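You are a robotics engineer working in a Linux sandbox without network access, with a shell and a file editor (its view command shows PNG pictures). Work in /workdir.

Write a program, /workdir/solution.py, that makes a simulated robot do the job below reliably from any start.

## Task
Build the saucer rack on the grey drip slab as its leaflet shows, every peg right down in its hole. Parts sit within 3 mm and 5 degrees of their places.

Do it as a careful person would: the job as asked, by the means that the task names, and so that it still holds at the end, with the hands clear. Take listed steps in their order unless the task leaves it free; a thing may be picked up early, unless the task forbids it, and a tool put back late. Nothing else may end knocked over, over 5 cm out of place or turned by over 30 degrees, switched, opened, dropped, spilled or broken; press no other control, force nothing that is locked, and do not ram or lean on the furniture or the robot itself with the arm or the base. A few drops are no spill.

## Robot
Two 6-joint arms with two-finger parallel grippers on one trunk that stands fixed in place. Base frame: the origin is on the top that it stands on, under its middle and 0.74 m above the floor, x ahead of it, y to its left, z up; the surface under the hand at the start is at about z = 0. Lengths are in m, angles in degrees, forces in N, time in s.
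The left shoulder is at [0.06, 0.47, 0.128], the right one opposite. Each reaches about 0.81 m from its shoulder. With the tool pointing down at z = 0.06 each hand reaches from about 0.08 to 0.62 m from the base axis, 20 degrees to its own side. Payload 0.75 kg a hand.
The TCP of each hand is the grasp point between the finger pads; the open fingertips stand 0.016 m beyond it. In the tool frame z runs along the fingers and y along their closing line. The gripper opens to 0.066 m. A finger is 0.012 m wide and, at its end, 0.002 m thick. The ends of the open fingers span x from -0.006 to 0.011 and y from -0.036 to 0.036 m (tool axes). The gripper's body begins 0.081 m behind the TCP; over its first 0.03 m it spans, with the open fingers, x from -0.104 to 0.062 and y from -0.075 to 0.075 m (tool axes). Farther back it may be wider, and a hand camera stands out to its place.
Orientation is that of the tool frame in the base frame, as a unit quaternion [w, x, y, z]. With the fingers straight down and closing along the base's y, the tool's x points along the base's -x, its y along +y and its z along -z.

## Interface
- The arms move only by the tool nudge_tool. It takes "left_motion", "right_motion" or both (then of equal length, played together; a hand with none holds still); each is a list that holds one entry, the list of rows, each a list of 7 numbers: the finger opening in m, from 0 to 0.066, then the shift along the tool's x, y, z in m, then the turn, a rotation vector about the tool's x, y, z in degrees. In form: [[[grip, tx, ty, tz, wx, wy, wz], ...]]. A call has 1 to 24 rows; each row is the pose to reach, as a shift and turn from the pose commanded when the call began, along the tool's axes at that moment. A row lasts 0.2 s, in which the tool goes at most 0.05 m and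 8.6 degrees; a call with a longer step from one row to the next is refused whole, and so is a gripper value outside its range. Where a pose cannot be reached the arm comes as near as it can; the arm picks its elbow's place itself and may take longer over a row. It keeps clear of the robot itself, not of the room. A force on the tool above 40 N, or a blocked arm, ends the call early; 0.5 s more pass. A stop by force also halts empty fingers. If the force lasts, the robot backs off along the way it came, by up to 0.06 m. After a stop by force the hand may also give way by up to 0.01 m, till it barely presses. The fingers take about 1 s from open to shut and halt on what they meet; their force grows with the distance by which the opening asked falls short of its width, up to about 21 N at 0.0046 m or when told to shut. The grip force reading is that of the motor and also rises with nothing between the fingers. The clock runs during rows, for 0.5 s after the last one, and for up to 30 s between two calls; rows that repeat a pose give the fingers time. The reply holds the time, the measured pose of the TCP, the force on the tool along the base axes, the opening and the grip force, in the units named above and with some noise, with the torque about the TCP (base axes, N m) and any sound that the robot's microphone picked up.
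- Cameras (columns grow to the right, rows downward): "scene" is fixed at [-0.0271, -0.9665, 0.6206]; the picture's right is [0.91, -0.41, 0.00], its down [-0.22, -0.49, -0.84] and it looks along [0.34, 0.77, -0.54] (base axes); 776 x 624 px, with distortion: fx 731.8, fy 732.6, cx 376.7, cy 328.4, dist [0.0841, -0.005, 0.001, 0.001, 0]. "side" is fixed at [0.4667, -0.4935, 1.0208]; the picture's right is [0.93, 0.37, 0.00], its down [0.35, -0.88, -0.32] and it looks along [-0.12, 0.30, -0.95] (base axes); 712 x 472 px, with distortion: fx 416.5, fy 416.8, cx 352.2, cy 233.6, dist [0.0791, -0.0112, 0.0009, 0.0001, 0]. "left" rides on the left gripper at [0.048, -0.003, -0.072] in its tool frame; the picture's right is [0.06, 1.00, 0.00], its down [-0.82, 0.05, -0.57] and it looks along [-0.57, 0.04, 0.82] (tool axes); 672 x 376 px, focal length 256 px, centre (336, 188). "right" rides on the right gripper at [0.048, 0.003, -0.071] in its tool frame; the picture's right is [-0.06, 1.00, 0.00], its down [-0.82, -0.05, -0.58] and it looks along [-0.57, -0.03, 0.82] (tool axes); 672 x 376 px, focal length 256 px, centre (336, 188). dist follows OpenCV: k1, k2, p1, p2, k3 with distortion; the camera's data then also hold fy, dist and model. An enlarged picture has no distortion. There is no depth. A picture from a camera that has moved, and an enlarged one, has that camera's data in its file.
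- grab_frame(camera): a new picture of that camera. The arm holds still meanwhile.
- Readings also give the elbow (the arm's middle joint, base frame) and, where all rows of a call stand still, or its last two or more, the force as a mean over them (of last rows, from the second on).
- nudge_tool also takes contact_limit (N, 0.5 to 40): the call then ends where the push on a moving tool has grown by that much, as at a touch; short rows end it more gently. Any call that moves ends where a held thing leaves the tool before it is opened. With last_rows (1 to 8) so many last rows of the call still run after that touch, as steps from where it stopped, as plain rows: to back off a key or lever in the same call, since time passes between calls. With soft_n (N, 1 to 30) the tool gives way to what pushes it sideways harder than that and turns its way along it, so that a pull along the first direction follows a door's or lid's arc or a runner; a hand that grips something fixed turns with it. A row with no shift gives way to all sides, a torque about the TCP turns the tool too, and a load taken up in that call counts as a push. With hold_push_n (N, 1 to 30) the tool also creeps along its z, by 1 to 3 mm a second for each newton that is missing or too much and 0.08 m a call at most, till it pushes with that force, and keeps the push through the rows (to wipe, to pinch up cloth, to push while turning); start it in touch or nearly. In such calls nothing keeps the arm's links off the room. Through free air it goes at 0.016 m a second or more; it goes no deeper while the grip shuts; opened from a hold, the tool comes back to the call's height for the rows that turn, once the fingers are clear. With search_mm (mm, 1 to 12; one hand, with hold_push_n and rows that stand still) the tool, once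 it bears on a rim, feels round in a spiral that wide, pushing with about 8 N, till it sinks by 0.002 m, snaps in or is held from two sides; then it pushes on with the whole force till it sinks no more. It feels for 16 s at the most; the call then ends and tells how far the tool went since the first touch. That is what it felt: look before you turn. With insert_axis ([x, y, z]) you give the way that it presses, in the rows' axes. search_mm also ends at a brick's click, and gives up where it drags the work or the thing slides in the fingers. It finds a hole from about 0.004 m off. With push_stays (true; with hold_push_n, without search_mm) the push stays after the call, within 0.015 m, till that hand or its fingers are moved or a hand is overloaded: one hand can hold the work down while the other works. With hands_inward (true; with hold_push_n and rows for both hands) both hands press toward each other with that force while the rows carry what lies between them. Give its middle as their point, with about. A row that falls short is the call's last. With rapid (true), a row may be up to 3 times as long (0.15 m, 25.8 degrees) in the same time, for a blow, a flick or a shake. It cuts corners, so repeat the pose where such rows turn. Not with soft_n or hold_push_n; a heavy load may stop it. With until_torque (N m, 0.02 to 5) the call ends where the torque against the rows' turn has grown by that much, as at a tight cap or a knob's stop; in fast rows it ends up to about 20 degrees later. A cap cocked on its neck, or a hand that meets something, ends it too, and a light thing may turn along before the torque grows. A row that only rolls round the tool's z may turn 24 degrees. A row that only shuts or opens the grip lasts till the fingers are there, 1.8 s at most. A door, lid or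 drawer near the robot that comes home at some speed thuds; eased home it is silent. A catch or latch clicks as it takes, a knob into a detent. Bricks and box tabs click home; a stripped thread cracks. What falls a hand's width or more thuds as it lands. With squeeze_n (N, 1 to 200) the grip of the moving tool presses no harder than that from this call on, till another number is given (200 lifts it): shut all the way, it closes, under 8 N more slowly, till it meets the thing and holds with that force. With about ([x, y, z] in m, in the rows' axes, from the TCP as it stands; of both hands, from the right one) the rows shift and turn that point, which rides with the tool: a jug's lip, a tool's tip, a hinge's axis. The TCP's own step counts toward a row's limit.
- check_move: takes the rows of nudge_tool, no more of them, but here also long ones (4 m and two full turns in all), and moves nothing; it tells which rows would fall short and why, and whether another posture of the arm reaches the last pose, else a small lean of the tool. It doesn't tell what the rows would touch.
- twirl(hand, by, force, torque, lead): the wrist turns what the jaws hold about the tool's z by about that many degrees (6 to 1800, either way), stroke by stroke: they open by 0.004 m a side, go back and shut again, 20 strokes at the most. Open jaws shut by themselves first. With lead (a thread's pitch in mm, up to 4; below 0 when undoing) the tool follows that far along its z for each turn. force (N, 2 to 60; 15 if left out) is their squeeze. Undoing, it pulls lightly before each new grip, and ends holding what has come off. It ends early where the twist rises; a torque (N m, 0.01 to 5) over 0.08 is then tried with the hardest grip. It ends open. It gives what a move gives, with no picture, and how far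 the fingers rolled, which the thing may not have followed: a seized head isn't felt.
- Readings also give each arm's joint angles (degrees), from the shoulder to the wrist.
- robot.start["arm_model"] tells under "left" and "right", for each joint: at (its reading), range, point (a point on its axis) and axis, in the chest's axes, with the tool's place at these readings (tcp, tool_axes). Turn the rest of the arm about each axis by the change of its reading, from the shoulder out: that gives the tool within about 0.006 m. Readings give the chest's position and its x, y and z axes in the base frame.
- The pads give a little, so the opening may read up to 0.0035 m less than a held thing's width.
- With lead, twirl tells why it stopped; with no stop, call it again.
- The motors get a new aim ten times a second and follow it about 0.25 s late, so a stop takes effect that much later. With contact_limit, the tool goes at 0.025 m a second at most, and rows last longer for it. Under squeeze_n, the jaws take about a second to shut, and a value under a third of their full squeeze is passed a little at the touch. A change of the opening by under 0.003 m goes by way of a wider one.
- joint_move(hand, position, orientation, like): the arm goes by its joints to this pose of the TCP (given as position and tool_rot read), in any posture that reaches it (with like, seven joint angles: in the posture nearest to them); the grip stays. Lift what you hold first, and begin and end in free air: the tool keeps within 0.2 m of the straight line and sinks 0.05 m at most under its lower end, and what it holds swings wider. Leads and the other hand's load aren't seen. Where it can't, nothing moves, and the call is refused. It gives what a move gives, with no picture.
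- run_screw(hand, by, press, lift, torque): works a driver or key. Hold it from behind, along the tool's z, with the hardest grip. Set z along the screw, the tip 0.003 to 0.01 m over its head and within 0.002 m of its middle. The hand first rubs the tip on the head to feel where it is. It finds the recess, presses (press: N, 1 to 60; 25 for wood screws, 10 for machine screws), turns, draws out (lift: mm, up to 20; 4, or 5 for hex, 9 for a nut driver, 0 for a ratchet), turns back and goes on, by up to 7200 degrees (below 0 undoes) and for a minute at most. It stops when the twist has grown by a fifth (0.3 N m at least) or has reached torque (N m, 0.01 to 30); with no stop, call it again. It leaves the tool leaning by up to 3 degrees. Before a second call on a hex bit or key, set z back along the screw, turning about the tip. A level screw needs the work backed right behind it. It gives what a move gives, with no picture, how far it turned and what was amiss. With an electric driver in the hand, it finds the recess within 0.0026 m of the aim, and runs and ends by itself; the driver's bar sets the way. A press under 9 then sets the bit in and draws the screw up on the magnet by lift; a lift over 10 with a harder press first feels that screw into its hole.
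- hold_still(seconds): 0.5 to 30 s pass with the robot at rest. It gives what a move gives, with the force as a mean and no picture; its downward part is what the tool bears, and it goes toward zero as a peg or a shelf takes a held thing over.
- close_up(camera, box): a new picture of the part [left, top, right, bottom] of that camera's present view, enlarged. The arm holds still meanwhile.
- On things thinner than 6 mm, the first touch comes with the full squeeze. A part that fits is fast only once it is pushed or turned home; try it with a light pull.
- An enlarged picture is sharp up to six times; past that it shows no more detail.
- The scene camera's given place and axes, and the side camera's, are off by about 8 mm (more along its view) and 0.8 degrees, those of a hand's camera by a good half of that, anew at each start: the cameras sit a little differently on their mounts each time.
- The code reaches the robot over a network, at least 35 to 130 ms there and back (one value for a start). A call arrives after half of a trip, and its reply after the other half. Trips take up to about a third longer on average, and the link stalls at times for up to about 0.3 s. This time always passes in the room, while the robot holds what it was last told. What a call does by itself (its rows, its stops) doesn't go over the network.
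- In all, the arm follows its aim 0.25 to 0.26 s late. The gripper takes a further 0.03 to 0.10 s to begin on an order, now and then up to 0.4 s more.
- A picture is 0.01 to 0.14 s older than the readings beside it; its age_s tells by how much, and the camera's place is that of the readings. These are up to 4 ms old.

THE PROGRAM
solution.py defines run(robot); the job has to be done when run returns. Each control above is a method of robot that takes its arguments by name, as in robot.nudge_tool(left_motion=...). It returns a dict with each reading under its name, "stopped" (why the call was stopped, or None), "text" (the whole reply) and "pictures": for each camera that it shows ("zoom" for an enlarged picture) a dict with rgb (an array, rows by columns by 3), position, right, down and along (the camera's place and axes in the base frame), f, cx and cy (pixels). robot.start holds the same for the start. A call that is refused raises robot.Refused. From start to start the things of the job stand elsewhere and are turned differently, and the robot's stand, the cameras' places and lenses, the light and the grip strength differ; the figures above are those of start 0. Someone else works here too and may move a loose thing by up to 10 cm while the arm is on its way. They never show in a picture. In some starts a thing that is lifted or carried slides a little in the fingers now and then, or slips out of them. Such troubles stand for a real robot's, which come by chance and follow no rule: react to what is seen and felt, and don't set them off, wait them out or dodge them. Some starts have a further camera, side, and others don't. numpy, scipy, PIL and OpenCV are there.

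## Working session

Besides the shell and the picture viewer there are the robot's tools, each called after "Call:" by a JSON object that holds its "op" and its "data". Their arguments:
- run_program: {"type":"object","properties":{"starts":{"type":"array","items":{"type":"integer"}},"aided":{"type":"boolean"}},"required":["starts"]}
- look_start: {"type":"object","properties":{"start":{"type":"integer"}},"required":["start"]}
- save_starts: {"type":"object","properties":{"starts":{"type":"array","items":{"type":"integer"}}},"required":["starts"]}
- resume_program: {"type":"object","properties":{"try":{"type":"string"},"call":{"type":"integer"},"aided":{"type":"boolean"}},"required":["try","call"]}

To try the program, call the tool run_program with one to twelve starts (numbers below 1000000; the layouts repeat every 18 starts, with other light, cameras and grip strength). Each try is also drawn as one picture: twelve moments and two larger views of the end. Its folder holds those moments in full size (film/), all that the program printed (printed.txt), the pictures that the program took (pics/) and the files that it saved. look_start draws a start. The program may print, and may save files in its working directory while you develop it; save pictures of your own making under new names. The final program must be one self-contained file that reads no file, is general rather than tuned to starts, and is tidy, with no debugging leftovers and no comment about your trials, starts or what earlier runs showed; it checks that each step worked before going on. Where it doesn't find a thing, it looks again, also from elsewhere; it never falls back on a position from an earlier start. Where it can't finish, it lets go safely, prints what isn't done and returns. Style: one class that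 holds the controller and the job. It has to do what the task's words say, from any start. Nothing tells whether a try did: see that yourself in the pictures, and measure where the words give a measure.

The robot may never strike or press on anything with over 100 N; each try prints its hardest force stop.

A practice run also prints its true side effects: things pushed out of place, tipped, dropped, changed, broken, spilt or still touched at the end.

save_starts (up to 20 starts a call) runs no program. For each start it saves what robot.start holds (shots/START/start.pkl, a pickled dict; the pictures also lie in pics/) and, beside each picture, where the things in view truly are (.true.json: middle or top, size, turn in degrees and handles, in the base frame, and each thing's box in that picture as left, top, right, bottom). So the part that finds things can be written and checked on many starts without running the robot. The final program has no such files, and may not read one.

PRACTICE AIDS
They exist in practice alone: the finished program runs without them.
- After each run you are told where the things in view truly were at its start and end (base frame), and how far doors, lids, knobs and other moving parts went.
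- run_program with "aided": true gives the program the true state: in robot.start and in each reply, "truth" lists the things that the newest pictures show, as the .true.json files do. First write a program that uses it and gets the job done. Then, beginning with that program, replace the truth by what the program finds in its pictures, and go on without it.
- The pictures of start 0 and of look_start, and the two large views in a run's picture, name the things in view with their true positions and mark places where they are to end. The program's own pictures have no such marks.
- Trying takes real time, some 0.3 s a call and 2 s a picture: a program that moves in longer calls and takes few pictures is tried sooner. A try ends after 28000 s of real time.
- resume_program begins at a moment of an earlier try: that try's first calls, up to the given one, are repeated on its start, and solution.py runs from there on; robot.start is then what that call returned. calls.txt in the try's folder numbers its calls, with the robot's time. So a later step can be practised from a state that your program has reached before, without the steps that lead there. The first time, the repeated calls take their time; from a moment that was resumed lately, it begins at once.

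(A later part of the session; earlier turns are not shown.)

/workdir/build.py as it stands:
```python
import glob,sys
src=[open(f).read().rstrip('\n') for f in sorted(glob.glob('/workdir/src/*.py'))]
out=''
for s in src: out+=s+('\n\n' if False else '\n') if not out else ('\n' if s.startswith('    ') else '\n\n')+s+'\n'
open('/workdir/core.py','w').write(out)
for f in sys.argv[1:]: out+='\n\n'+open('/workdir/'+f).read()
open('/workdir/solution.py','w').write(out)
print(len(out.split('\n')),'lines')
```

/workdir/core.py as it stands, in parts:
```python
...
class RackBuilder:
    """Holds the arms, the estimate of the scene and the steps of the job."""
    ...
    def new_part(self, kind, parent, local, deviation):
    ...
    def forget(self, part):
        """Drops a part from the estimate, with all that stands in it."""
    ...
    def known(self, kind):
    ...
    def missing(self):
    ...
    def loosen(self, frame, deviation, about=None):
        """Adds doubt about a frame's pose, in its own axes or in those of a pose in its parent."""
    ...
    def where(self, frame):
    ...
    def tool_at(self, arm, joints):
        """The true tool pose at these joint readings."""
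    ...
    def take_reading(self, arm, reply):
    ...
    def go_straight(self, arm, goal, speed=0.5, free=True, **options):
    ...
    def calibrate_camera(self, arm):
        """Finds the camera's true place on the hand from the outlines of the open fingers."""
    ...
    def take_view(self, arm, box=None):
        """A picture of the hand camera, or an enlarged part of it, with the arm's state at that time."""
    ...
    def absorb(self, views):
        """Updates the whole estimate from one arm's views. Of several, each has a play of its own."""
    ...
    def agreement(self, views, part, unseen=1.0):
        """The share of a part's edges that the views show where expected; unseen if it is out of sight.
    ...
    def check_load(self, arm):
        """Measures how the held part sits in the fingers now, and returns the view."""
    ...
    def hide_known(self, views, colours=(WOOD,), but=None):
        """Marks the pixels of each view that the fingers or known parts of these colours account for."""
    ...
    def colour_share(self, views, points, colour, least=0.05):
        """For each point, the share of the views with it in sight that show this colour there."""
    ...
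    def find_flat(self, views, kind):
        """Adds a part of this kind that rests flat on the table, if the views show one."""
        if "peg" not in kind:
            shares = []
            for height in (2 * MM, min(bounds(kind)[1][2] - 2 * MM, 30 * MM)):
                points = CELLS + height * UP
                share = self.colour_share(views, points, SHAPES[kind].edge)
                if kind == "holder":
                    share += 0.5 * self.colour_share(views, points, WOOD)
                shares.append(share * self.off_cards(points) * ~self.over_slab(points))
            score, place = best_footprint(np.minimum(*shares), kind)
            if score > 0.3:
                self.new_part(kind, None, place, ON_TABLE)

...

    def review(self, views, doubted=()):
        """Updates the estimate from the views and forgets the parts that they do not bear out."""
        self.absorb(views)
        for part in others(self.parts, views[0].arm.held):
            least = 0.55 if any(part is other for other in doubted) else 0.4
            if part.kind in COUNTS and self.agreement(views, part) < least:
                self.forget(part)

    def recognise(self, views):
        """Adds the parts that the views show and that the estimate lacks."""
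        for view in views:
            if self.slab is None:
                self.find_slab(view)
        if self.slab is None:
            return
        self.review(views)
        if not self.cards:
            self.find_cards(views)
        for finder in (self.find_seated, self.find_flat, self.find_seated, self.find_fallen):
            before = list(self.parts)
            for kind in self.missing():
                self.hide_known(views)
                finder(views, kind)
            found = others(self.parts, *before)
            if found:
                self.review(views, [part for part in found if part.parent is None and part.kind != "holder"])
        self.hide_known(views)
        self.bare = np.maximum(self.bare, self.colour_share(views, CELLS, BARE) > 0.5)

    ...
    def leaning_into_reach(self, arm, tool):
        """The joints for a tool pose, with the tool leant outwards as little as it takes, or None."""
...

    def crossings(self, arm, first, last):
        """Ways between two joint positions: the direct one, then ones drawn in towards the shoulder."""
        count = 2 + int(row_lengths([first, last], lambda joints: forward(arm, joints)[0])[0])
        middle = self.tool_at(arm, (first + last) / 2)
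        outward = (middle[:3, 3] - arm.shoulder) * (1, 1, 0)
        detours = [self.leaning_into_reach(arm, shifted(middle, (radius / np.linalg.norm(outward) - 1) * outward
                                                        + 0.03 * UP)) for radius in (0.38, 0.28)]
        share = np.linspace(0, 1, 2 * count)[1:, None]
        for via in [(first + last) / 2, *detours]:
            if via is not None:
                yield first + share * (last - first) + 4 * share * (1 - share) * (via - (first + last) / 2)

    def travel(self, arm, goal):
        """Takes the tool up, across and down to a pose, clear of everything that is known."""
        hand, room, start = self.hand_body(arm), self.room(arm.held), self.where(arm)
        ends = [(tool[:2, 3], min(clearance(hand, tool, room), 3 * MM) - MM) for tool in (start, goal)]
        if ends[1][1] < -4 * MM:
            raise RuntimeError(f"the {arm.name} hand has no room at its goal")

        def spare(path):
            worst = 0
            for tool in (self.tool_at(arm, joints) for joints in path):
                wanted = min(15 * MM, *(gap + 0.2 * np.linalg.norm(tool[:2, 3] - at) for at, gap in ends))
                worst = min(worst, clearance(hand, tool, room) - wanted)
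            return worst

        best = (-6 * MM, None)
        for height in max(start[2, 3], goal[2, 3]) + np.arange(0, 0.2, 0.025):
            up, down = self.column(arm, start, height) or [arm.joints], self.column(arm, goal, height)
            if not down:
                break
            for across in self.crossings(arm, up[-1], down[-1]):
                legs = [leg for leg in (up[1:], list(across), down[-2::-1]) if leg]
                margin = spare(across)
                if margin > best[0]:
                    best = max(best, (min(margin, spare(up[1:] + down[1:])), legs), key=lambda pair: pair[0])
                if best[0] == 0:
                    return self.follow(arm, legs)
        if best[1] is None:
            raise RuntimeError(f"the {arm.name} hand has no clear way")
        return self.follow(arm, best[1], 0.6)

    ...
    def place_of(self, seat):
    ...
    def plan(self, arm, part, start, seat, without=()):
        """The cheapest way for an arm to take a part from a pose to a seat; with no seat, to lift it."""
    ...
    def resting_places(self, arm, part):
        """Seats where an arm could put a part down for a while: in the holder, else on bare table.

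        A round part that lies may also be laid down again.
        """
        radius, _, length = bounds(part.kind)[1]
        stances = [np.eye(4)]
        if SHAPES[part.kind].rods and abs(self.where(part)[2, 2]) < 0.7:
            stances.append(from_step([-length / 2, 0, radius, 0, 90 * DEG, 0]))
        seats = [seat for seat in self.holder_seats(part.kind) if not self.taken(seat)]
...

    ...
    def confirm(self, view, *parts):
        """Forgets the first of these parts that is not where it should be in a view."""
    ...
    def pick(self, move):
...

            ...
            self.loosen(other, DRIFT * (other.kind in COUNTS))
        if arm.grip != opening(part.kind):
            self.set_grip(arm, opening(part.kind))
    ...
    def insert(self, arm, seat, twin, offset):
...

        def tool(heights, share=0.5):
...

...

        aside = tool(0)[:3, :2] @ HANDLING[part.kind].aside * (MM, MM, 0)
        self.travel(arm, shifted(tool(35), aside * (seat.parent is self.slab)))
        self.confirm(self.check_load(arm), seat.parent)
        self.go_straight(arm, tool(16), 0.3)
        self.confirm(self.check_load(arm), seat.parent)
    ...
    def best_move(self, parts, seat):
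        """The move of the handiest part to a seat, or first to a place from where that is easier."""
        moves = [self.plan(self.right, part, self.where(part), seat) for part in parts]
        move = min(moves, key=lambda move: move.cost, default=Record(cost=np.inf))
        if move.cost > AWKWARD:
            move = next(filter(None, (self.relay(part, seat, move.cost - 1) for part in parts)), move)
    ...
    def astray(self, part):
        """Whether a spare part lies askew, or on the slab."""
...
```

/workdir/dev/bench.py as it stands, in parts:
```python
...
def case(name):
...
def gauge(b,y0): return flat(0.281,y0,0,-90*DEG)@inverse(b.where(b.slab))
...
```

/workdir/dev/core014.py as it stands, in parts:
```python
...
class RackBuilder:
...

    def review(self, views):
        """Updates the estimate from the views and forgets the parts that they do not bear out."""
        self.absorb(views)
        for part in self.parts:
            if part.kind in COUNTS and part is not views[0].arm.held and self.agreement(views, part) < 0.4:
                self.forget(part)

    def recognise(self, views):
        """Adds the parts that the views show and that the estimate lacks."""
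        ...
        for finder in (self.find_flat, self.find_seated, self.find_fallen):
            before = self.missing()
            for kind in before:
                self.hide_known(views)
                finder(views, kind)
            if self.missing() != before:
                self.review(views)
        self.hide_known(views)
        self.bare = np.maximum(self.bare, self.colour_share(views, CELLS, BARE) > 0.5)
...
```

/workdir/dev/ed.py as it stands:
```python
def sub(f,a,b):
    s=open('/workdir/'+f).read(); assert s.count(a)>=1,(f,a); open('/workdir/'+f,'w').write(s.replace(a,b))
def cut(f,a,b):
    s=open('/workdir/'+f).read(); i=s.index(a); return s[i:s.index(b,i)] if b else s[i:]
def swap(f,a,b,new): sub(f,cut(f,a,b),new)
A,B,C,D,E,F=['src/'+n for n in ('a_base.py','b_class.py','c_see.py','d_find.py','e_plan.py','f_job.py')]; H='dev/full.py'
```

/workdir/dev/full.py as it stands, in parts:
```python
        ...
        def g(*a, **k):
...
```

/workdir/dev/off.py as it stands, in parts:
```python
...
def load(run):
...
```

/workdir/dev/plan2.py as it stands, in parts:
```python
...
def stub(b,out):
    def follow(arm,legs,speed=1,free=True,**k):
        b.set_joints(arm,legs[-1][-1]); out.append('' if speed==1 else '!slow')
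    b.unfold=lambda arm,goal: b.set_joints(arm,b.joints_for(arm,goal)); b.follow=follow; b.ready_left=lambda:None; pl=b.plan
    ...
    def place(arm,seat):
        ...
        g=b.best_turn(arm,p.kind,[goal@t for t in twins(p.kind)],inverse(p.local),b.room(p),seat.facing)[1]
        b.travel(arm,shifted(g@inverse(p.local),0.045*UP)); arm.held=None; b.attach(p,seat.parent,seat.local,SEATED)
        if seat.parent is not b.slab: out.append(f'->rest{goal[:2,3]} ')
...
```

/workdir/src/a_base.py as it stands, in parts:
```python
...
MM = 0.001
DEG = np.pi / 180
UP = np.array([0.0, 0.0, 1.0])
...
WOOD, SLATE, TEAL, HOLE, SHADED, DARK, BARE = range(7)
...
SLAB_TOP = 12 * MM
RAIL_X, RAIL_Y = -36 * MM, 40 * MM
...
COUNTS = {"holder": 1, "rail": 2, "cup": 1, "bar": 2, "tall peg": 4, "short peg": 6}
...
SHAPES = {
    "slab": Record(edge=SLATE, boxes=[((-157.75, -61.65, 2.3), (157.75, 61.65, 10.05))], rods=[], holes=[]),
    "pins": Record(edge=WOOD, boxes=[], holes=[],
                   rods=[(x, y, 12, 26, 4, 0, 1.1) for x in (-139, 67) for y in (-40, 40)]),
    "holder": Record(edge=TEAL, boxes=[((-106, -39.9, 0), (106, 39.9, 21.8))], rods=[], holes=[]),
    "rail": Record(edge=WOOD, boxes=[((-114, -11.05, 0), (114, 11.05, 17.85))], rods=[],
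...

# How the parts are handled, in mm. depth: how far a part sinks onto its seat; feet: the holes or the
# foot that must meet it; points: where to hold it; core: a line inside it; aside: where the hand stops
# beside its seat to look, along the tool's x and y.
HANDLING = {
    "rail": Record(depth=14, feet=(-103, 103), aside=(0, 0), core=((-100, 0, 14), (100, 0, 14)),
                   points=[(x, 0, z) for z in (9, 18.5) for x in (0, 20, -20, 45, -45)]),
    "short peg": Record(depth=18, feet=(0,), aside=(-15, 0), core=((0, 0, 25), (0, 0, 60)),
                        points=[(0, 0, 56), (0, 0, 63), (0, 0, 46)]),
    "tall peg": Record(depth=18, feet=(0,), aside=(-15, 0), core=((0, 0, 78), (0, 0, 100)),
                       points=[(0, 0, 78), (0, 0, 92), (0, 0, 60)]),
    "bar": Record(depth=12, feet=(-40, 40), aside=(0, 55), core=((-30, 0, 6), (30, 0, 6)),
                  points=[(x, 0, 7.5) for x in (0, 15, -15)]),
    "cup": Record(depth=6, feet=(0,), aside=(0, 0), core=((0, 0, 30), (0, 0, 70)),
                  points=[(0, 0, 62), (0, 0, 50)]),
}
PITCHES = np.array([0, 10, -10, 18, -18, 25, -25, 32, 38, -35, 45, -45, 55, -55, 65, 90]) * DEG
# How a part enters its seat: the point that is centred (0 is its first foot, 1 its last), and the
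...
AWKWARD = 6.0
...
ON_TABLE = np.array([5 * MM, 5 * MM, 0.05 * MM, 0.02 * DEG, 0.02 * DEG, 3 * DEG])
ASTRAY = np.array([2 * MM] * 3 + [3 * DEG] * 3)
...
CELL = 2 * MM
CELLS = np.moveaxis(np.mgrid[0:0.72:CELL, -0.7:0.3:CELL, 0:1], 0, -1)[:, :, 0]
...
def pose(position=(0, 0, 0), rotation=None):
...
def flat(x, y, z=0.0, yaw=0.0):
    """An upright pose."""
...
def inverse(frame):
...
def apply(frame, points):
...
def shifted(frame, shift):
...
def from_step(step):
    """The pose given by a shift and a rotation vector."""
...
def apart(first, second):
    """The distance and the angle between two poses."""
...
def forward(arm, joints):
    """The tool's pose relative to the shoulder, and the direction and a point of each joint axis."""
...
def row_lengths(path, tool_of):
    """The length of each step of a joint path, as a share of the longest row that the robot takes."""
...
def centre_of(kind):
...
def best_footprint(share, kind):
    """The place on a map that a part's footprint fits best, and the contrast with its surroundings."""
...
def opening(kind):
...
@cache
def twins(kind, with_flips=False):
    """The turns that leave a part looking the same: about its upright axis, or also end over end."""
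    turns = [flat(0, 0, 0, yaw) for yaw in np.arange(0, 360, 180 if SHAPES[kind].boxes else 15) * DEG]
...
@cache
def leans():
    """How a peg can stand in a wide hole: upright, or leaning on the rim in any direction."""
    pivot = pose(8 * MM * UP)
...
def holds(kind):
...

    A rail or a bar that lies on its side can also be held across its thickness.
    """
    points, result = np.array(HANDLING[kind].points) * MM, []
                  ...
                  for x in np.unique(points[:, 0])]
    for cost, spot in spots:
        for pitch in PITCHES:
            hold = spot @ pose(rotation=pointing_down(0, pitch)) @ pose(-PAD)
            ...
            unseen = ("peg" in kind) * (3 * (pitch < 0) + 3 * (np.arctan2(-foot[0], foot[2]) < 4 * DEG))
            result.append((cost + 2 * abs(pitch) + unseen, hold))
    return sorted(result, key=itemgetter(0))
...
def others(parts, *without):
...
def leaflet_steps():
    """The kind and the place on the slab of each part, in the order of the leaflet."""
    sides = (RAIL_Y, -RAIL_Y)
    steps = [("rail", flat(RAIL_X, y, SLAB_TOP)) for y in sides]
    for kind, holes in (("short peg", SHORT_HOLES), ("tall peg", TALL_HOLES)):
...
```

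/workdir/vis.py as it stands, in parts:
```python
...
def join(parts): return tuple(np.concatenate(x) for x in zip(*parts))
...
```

```bash
cd /workdir/dev; cat > det4.py <<'EOF'
"""recognise() on the first search of runs"""
from off import *
for run in sys.argv[1:]:
    L=pickle.load(open(f'/workdir/runs/{run}/log.pkl','rb'))
    b=RackBuilder(Record(start=L['start'],Refused=KeyError)); a=b.right; views=[]; t=time.time()
    for name,kw,r in L['log']:
        if name=='nudge_tool' and 'right_motion' in kw: b.take_reading(a,r)
        elif name=='grab_frame' and kw['camera']=='right':
            p=r['pictures']['right']; p['rgb']=cv2.imdecode(p['rgb'],1); b.robot.grab_frame=lambda **k:r
            if a.camera is None: b.calibrate_camera(a); continue
            views.append(b.take_view(a))
            if len(views)==11: break
    fallen=[]; ff=b.find_fallen; b.find_fallen=lambda v,k:(fallen.append(k),ff(v,k)); b.recognise(views)
    print(run,f'{time.time()-t:.0f}s',b.missing() or '',fallen and f'FALLEN {fallen}' or '',' '.join(f'{k[0]}{min(b.agreement(views,p) for p in b.known(k)):.2f}' for k in COUNTS if b.known(k)),flush=True)
EOF
export OMP_NUM_THREADS=1; R=$(ls ../runs | grep -E "^01[0-4]"); timeout 570 python3 det4.py $(echo "$R" | awk 'NR%2') > /tmp/a.txt 2>&1 & timeout 570 python3 det4.py $(echo "$R" | awk 'NR%2==0') > /tmp/b.txt 2>&1; wait; cat /tmp/a.txt /tmp/b.txt | sort
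```

```text
010_start38 15s   h0.94 r0.99 c0.98 b0.75 t0.76 s0.91
010_start41 16s   h0.96 r0.83 c0.99 b0.72 t0.87 s0.81
010_start46 15s   h0.93 r0.91 c0.99 b0.66 t0.78 s0.94
010_start51 15s   h0.93 r0.99 c1.00 b0.79 t0.87 s0.90
011_start54 24s  FALLEN ['cup'] h0.92 r0.89 c0.99 b0.87 t0.81 s0.96
011_start55 17s   h0.94 r0.98 c0.98 b0.77 t0.84 s0.94
011_start57 17s   h0.88 r0.82 c1.00 b0.77 t0.81 s0.88
011_start58 17s   h0.94 r0.88 c1.00 b0.83 t0.84 s0.95
011_start60 19s ['short peg'] FALLEN ['short peg'] h0.96 r0.94 c1.00 b0.87 t0.87 s0.91
011_start62 16s   h0.92 r0.97 c1.00 b0.77 t0.83 s0.96
011_start63 16s   h0.94 r0.91 c1.00 b0.75 t0.72 s0.94
011_start66 16s   h0.91 r0.97 c1.00 b0.74 t0.75 s0.90
012_start67 15s   h0.97 r0.89 c1.00 b0.72 t0.75 s0.90
012_start68 16s   h0.89 r0.89 c0.99 b0.70 t0.85 s0.96
012_start70 18s   h0.93 r1.00 c0.99 b0.77 t0.88 s0.89
012_start71 14s   h0.90 r0.72 c0.96 b0.72 t0.76 s0.95
012_start79 16s   h0.90 r0.86 c1.00 b0.59 t0.81 s0.95
012_start83 15s   h0.93 r0.99 c1.00 b0.84 t0.76 s0.96
013_start100 16s   h0.95 r0.96 c1.00 b0.75 t0.76 s0.97
013_start101 15s   h0.90 r0.92 c0.98 b0.72 t0.73 s0.95
013_start102 16s   h0.96 r0.99 c1.00 b0.86 t0.79 s0.88
013_start104 16s   h0.90 r0.87 c0.98 b0.68 t0.84 s0.94
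013_start106 18s   h0.93 r1.00 c0.99 b0.78 t0.88 s0.87
013_start107 15s   h0.93 r0.93 c0.99 b0.77 t0.82 s0.96
013_start67 15s   h0.93 r0.87 c1.00 b0.70 t0.72 s0.92
013_start90 24s  FALLEN ['cup'] h0.94 r0.90 c0.99 b0.82 t0.86 s0.96
013_start94 17s   h0.93 r0.86 c1.00 b0.79 t0.80 s0.95
013_start97 16s   h0.92 r0.89 c1.00 b0.74 t0.87 s0.99
014_start108 23s  FALLEN ['cup'] h0.95 r0.93 c1.00 b0.85 t0.79 s0.97
014_start110 15s   h0.94 r0.96 c0.97 b0.81 t0.84 s0.91
014_start113 16s   h0.94 r0.90 c1.00 b0.71 t0.85 s0.83
014_start116 16s   h0.95 r0.96 c1.00 b0.76 t0.78 s0.95
014_start119 16s   h0.93 r1.00 c1.00 b0.88 t0.77 s0.97
014_start122 16s   h0.94 r0.94 c0.98 b0.70 t0.81 s0.89
014_start123 16s   h0.95 r0.97 c1.00 b0.70 t0.84 s0.90
014_start125 16s   h0.94 r0.99 c1.00 b0.86 t0.84 s0.97
```

```bash
cd /workdir; grep -n "NEW cup\|FORGET cup" runs/011_start54/trace.txt runs/013_start90/trace.txt runs/014_start108/trace.txt | head; grep -n "NEW short\|FORGET\|SEARCH" runs/011_start60/trace.txt | head -12; cd dev; cat > cup3.py <<'EOF'
from bench import *
b,views,T,y0=case('014_108_5'); b.review(views); b.hide_known(views)
c=apply(inverse(gauge(b,y0)),(0.149,-0.279,0.0)); i,j=np.rint((c[:2]-CELLS[0,0,:2])/CELL).astype(int); ims=[]
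for h in (2,30):
    s=b.colour_share(views,CELLS+h*MM*UP,WOOD); ims.append(s[i-40:i+40,j-40:j+40])
ims.append(np.minimum(*ims)); print(best_footprint(np.minimum(b.colour_share(views,CELLS+2*MM*UP,WOOD),s),'cup'),c)
cv2.imwrite('/tmp/m.png',cv2.resize(np.uint8(np.hstack(ims)*255),None,fx=4,fy=4,interpolation=0))
EOF
python3 cup3.py
```

```text
runs/011_start54/trace.txt:75:  42.8 c25     NEW cup#22 in None [153.4 -270.9 1.1 -0.0 -0.1 -157.9]
runs/013_start90/trace.txt:80:  44.5 c25     NEW cup#22 in None [153.3 -270.4 80.3 117.1 -136.3 -0.1]
runs/014_start108/trace.txt:79:  42.8 c25     NEW cup#22 in None [153.4 -271.3 0.7 -0.2 -0.0 -167.8]
runs/014_start108/trace.txt:1316:1279.9 c693    FORGET cup#22 [156.1 -269.9 36.4]
runs/014_start108/trace.txt:1352:1326.9 c718    NEW cup#32 in None [151.4 -274.5 1.5 0.0 0.1 -170.8]
runs/014_start108/trace.txt:1381:1363.0 c729    FORGET cup#32 [185.8 -235.1 148.4]
runs/014_start108/trace.txt:1407:1407.3 c753    NEW cup#33 in None [162.0 -326.0 0.0 0.0 0.0 0.0]
runs/014_start108/trace.txt:1419:1407.3 c753    FORGET cup#33 [162.1 -327.0 -0.0]
runs/014_start108/trace.txt:1463:1465.7 c777    NEW cup#34 in None [162.0 -326.0 0.0 0.0 0.0 0.0]
runs/014_start108/trace.txt:1486:1465.7 c777    FORGET cup#34 [168.3 -327.1 -0.0]
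1:   2.2 c1    SEARCH real 2
49:  42.5 c25     NEW short peg#17 in holder#7 [283.8 40.3 6.0 -0.0 0.0 2.8]
50:  42.5 c25     NEW short peg#18 in holder#7 [325.5 86.4 6.0 -0.0 0.0 2.8]
51:  42.5 c25     NEW short peg#19 in holder#7 [237.6 82.1 6.0 -0.0 0.0 2.8]
52:  42.5 c25     NEW short peg#20 in holder#7 [239.8 38.2 6.0 -0.0 0.0 2.8]
53:  42.5 c25     NEW short peg#21 in holder#7 [149.7 77.8 6.0 -0.0 0.0 2.8]
104: 102.4 c49     NEW short peg#22 in holder#7 [151.8 34.0 6.0 0.0 0.0 2.8]
(np.float32(0.26699606), array([[ 1.  ,  0.  ,  0.  ,  0.15],
       [ 0.  ,  1.  ,  0.  , -0.27],
       [ 0.  ,  0.  ,  1.  ,  0.  ],
       [ 0.  ,  0.  ,  0.  ,  1.  ]])) [ 0.15 -0.27  0.  ]
```

View /tmp/m.png

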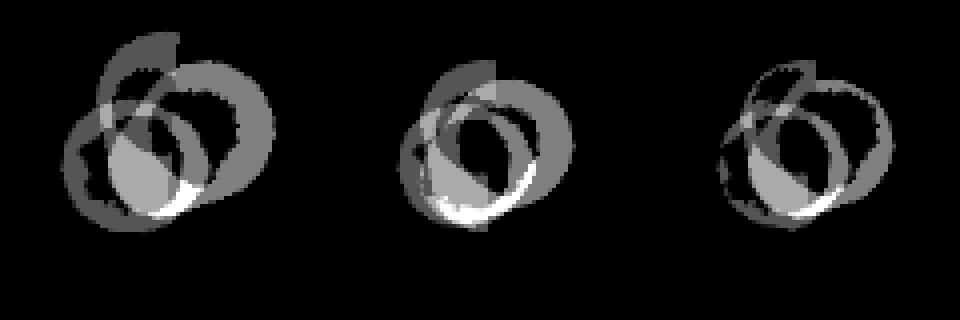

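```bash
cd /workdir/dev; cat > e1.py <<'EOF'
from ed import *
swap(D,'    def review(','    def recognise(','''    def review(self, views):
        """Updates the estimate from the views and forgets the parts that they do not bear out."""
        self.absorb(views)
        for part in others(self.parts, views[0].arm.held):
            if part.kind in COUNTS and self.agreement(views, part) < 0.4:
                self.forget(part)

''')
swap(D,'''            before = list(self.parts)''','''        self.hide_known(views)
        self.bare''','''            before = self.missing()
            for kind in before:
                self.hide_known(views)
                finder(views, kind)
            if self.missing() != before:
                self.review(views)
''')
sub(D,'''            if score > 0.3:
                self.new_part(kind, None, place, ON_TABLE)''','''            if score > 0.2:
                self.new_part(kind, None, place, ON_TABLE)''')
swap(A,'# How the parts are handled','PITCHES =','''# How the parts are handled, in mm. depth: how far a part sinks onto its seat; feet: the holes or the
# foot that must meet it; points: where to hold it; core: a line inside it; speed: how fast to carry it;
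# stop: where the hand stops above its seat to look, along the tool's x and y and upwards.
HANDLING = {
    "rail": Record(depth=14, feet=(-103, 103), speed=0.6, stop=(0, 0, 16), core=((-100, 0, 14), (100, 0, 14)),
                   points=[(x, 0, z) for z in (9, 18.5) for x in (0, 20, -20, 45, -45)]),
    "short peg": Record(depth=18, feet=(0,), speed=1, stop=(-15, 0, 35), core=((0, 0, 25), (0, 0, 60)),
                        points=[(0, 0, 56), (0, 0, 63), (0, 0, 46)]),
    "tall peg": Record(depth=18, feet=(0,), speed=1, stop=(-15, 0, 35), core=((0, 0, 78), (0, 0, 100)),
                       points=[(0, 0, 78), (0, 0, 92), (0, 0, 60)]),
    "bar": Record(depth=12, feet=(-40, 40), speed=1, stop=(0, 55, 35), core=((-30, 0, 6), (30, 0, 6)),
                  points=[(x, 0, 7.5) for x in (0, 15, -15)]),
    "cup": Record(depth=6, feet=(0,), speed=0.5, stop=(0, 0, 16), core=((0, 0, 30), (0, 0, 70)),
                  points=[(0, 0, 62), (0, 0, 50)]),
}
''')
swap(F,'        aside = tool(0)','''        self.confirm(self.check_load(arm), seat.parent)
        self.go_straight(arm, tool(16)''','''        *aside, height = HANDLING[part.kind].stop
        aside = tool(0)[:3, :2] @ aside * (MM, MM, 0)
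        self.travel(arm, shifted(tool(height), aside * (seat.parent is self.slab)))
''')
swap(A,'''@cache
def twins(''','''@cache
def leans(''','''def flipped(kind):
    """The turn of a part end over end."""
    return from_step([0, 0, 2 * centre_of(kind)[2], np.pi, 0, 0])


@cache
def twins(kind, with_flips=False):
    """The turns that leave a part looking the same: about its upright axis, or also end over end."""
    turns = [flat(0, 0, 0, yaw) for yaw in np.arange(0, 360, 180 if SHAPES[kind].boxes else 15) * DEG]
    if with_flips and kind in ("rail", "bar", "short peg"):
        turns += [flipped(kind) @ twin for twin in turns]
    return turns


''')
sub(A,'''    A rail or a bar that lies on its side can also be held across its thickness.
''','''    A rail or a bar that lies on its side can also be held across its thickness, and the cup from its
    closed end. It costs more to hold a round part so that the camera misses its side.
''')
sub(A,'''    for cost, spot in spots:
        for pitch in PITCHES:''','''    if kind == "cup":
        spots += [(1, flipped(kind) @ pose(points[0]))]
    for cost, spot in spots:
        for pitch in PITCHES:''')
sub(A,'''            result.append((cost + 2 * abs(pitch) + unseen, hold))''','''            unseen += 3 * (kind == "cup" and pitch < -12 * DEG)
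            result.append((cost + 2 * abs(pitch) + unseen, hold))''')
sub(E,'abs(self.where(part)[2, 2]) < 0.7:','self.where(part)[2, 2] < 0.7:')
sub(E,'A round part that lies may also be laid down again.','A round part that is not upright may also be laid on its side.')
swap(E,'    def crossings(','    def travel(','''    def crossings(self, arm, first, last):
        """Ways between two joint positions: the direct one, then ones drawn in towards the shoulder.

        The cup is also taken round things, so that it can stay close to the table.
        """
        count = 2 + int(row_lengths([first, last], lambda joints: forward(arm, joints)[0])[0])
        middle = self.tool_at(arm, (first + last) / 2)
        outward = (middle[:3, 3] - arm.shoulder) * (1, 1, 0)
        shifts = [(radius / np.linalg.norm(outward) - 1) * outward + 0.03 * UP for radius in (0.38, 0.28)]
        if arm.held and arm.held.kind == "cup":
            across = np.cross(UP, (self.tool_at(arm, last) - self.tool_at(arm, first))[:3, 3] + 1e-9)
            shifts = [size * across / np.linalg.norm(across) for size in (0.04, -0.04, 0.09, -0.09)] + shifts
        share = np.linspace(0, 1, 2 * count)[1:, None]
        for via in [(first + last) / 2, *(self.leaning_into_reach(arm, shifted(middle, shift)) for shift in shifts)]:
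            if via is not None:
                yield first + share * (last - first) + 4 * share * (1 - share) * (via - (first + last) / 2)

''')
sub(E,'''                    return self.follow(arm, legs)''','''                    return self.follow(arm, legs, speed)''')
sub(E,'''return self.follow(arm, best[1], 0.6)''','''return self.follow(arm, best[1], min(speed, 0.6))''')
sub(E,'''        best = (-6 * MM, None)
''','''        best, speed = (-6 * MM, None), HANDLING[arm.held.kind].speed if arm.held else 1
''')
sub(A,'''    sides = (RAIL_Y, -RAIL_Y)
    steps = [("rail", flat(RAIL_X, y, SLAB_TOP)) for y in sides]''','''    sides = (RAIL_Y, -RAIL_Y)
    steps = [("rail", flat(RAIL_X, -y, SLAB_TOP)) for y in sides]''')
swap(F,'''        moves = [self.plan(self.right, part''','''        if move.cost > AWKWARD''','''        def effort(part, move):
            return move.cost + 2 * apart(self.where(part), self.place_of(seat))[0]

        moves = [(part, self.plan(self.right, part, self.where(part), seat)) for part in parts]
        move = min(moves, key=lambda pair: effort(*pair), default=(None, Record(cost=np.inf)))[1]
''')
sub(F,'''        if arm.grip != opening(part.kind):''','''        self.loosen(part, ASTRAY * self.astray(part))
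        if arm.grip != opening(part.kind):''')
sub('dev/plan2.py',"b.travel(arm,shifted(g@inverse(p.local),0.045*UP))","b.travel(arm,shifted(g@inverse(p.local),(seat.depth+HANDLING[p.kind].stop[2]*MM)*UP))")
sub('dev/plan2.py',"out.append('' if speed==1 else '!slow')","out.append(f'<z{max(apply(b.tool_at(arm,j)@arm.held.local,(0,0,0))[2] for l in legs for j in l)*1e3:.0f}>' if arm.held and arm.held.kind in('cup','rail') else '')")
EOF
python3 e1.py; cd ..; python3 build.py; cd dev; export OMP_NUM_THREADS=1; timeout 570 python3 plan2.py 0 1 2 3 4 5 6 7 8 > /tmp/a.txt 2>&1 & timeout 570 python3 plan2.py 9 10 11 12 13 14 15 16 17 > /tmp/b.txt 2>&1; wait; cat /tmp/a.txt /tmp/b.txt | sed 's/\/\[[-0-9,]*\]//g'
```

```text
1952 lines
0 4s [] r0.6/p0 <z43>r0.7/p0 <z43>s0.2/p0 s0.2/p0 s0.2/p0 s0.5/p10 s0.7/p10 s3.2/p32 t0.2/p0 t0.1/p0 t0.9/p18 t0.8/p18 b0.3/p0 b0.2/p0 c0.1/p0 <z37>
1 4s [] r0.7/p0 <z47>r0.7/p0 <z91>s0.3/p0 s0.6/p10 s0.6/p10 s0.6/p10 s1.7/p18 s1.8/p25 t0.3/p0 t0.8/p18 t0.8/p18 t1.1/p25 b0.2/p0 b0.1/p0 c0.1/p0 <z63>
2 3s [] r0.7/p0 <z45>r0.7/p0 <z44>s0.2/p0 s0.2/p0 s0.2/p0 s0.3/p0 s0.6/p0 s1.2/p18 t0.1/p0 t0.1/p0 t0.5/p10 t0.5/p10 b0.3/p0 b0.2/p0 c0.1/p0 <z36>
3 3s [] r0.6/p0 <z44>r0.7/p0 <z49>s0.2/p0 s0.2/p0 s0.2/p0 s0.5/p10 s0.6/p10 s3.2/p32 t0.2/p0 t0.1/p0 t0.8/p18 t0.8/p18 b0.2/p0 b0.2/p0 c0.1/p0 <z39>
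4 4s [] r0.6/p0 <z46>r0.7/p0 <z58>s0.2/p0 s0.6/p10 s0.7/p10 s0.8/p18 s1.6/p18 s3.3/p32 t0.5/p10 t0.8/p18 t0.9/p18 t1.1/p25 b0.2/p0 b0.3/p0 c0.1/p0 <z169>
5 4s [] r0.6/p0 <z46>r0.6/p0 <z48>s0.2/p0 s0.2/p0 s0.2/p0 s0.3/p0 s0.5/p0 s0.8/p10 t0.1/p0 t0.1/p0 t0.2/p0 t0.5/p10 b0.4/p0 b0.1/p0 c0.1/p0 <z34>
6 4s [] r0.7/p0 <z43>r0.7/p0 <z43>s0.2/p0 s0.2/p0 s0.2/p0 s0.6/p0 s0.7/p10 s1.2/p18 t0.2/p0 t0.5/p10 t0.5/p10 t0.5/p10 b0.6/p0 b1.0/p-18 c0.1/p0 <z34>
7 4s [] r0.5/p0 <z44>r0.7/p0 <z49>s0.2/p0 s0.2/p0 s0.2/p0 s0.6/p0 s0.7/p10 s1.3/p18 t0.2/p0 t0.1/p0 t0.6/p10 t0.5/p10 b0.2/p0 b0.4/p0 c0.1/p0 <z41>
8 4s [] r0.7/p0 <z44>r0.7/p0 <z42>s0.3/p0 s0.3/p0 s0.6/p0 s0.6/p10 s0.9/p10 s1.2/p18 t0.2/p0 t0.5/p10 t0.6/p10 t0.8/p18 b0.2/p0 b0.1/p0 c0.1/p0 <z40>
9 4s [] r0.7/p0 <z43>r0.7/p0 <z44>s0.2/p0 s0.2/p0 s0.2/p0 s0.5/p0 s0.7/p10 s1.2/p18 t0.2/p0 t0.5/p10 t0.5/p10 t0.8/p18 b0.6/p0 b1.3/p-25 c0.1/p0 <z39>
10 6s [] r0.5/p0 <z42>r0.7/p0 <z43>s0.2/p0 s0.2/p0 s0.6/p10 s0.9/p18 s1.8/p18 LEFT:s0.4/p0 ->rest[0.25 0.05] s0.2/p0 t0.2/p0 t0.5/p10 t1.1/p25 t1.1/p25 b0.2/p0 b0.2/p0 c0.1/p0 <z38>
11 4s [] r0.6/p0 <z45>r0.7/p0 <z43>s0.6/p10 s0.6/p10 s0.5/p10 s0.9/p18 s1.6/p18 s1.7/p25 t0.5/p10 t0.8/p18 t0.9/p18 t1.1/p25 b0.3/p0 b0.2/p0 c0.1/p0 <z34>
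12 6s [] r0.7/p0 <z43>r0.7/p0 <z44>s0.2/p0 s0.2/p0 s0.2/p0 s0.5/p10 s0.8/p10 LEFT:s0.5/p0 ->rest[0.31 0.04] s0.2/p0 t0.2/p0 t0.5/p10 t0.8/p18 t0.8/p18 b0.3/p0 b0.5/p0 c0.1/p0 <z34>
13 6s [] r0.7/p0 <z42>r0.7/p0 <z42>s0.6/p10 s0.8/p18 s0.9/p18 s0.9/p18 s2.1/p32 LEFT:s0.7/p10 ->rest[0.3 0.1] s0.9/p18 t0.5/p10 t1.1/p25 t1.1/p25 t2.0/p32 b0.2/p0 b0.3/p0 c0.1/p0 <z65>
14 4s [] r0.6/p0 <z43>r0.7/p0 <z44>s0.3/p0 s0.2/p0 s0.5/p0 s0.8/p10 s0.8/p10 s0.9/p10 t0.2/p0 t0.1/p0 t0.5/p10 t0.5/p10 b0.2/p0 b0.2/p0 c0.1/p0 <z36>
15 6s [] r0.7/p0 <z46>LEFT:r1.4/p32 <z92>->rest[ 0.45 -0.07] r0.7/p0 <z49>s0.2/p0 s0.3/p0 s0.3/p0 s0.5/p0 s0.6/p0 s1.2/p18 t0.1/p0 t0.1/p0 t0.5/p0 t0.5/p10 b0.2/p0 b0.4/p0 c0.1/p0 <z37>
16 4s [] r0.7/p0 <z46>r0.7/p0 <z42>s0.2/p0 s0.2/p0 s0.2/p0 s0.6/p0 s0.7/p10 s1.2/p18 t0.2/p0 t0.1/p0 t0.6/p10 t0.5/p10 b0.2/p0 b0.2/p0 c0.1/p0 <z35>
17 4s [] r0.7/p0 <z123>r0.9/p0 <z148>s0.5/p10 s0.2/p0 s0.2/p0 s0.3/p0 s0.3/p0 s0.6/p0 t0.1/p0 t0.1/p0 t0.2/p0 t0.1/p0 b0.2/p0 b0.2/p0 c0.1/p0 <z53>
```

```bash
cd /workdir; ls; ls dev runs; wc -l src/*.py solution.py
```

```text
ba.py
ba2.py
build.py
cams.pkl
cams2.pkl
cases
core.py
dev
exp_base.py
fing.pkl
fing.py
kfit.py
kfit2.py
kin.py
leaf.py
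ov.py
ov2.py
pics
runs
shots
solution.py
src
src_v1
start0
stiff.py
vis.py
dev:
ana1.py
ana2.py
ana3.py
ana4.py
ana5.py
bench.py
conv1.py
conv2.py
core010.py
core011.py
core012.py
core013.py
core014.py
cover.py
crop1.py
crops.py
crops2.py
cup1.py
cup2.py
cup3.py
det1.py
det2.py
det3.py
det4.py
drop.py
e1.py
ed.py
full.py
held1.py
held2.py
held3.py
hyp1.py
insp1.py
mkcases.py
mont.py
mont2.py
off.py
plan1.py
plan2.py
plan3.py
rec.py
replay.py
slip1.py
srch1.py
sum.sh
t1.py
t2.py
tr1.py

runs:
002_start0
003_start0
004_start0
005_start11
005_start15
006_start5
006_start7
007_start2
008_start2
009_start20
009_start33
010_start38
010_start41
010_start46
010_start51
011_start54
011_start55
011_start57
011_start58
011_start60
011_start62
011_start63
011_start66
012_start67
012_start68
012_start70
012_start71
012_start79
012_start83
013_start100
013_start101
013_start102
013_start104
013_start106
013_start107
013_start67
013_start90
013_start94
013_start97
014_start108
014_start110
014_start113
014_start116
014_start119
014_start122
014_start123
014_start125
   781 src/a_base.py
   211 src/b_class.py
   183 src/c_see.py
   261 src/d_find.py
   188 src/e_plan.py
   321 src/f_job.py
  1951 solution.py
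  3896 total
```

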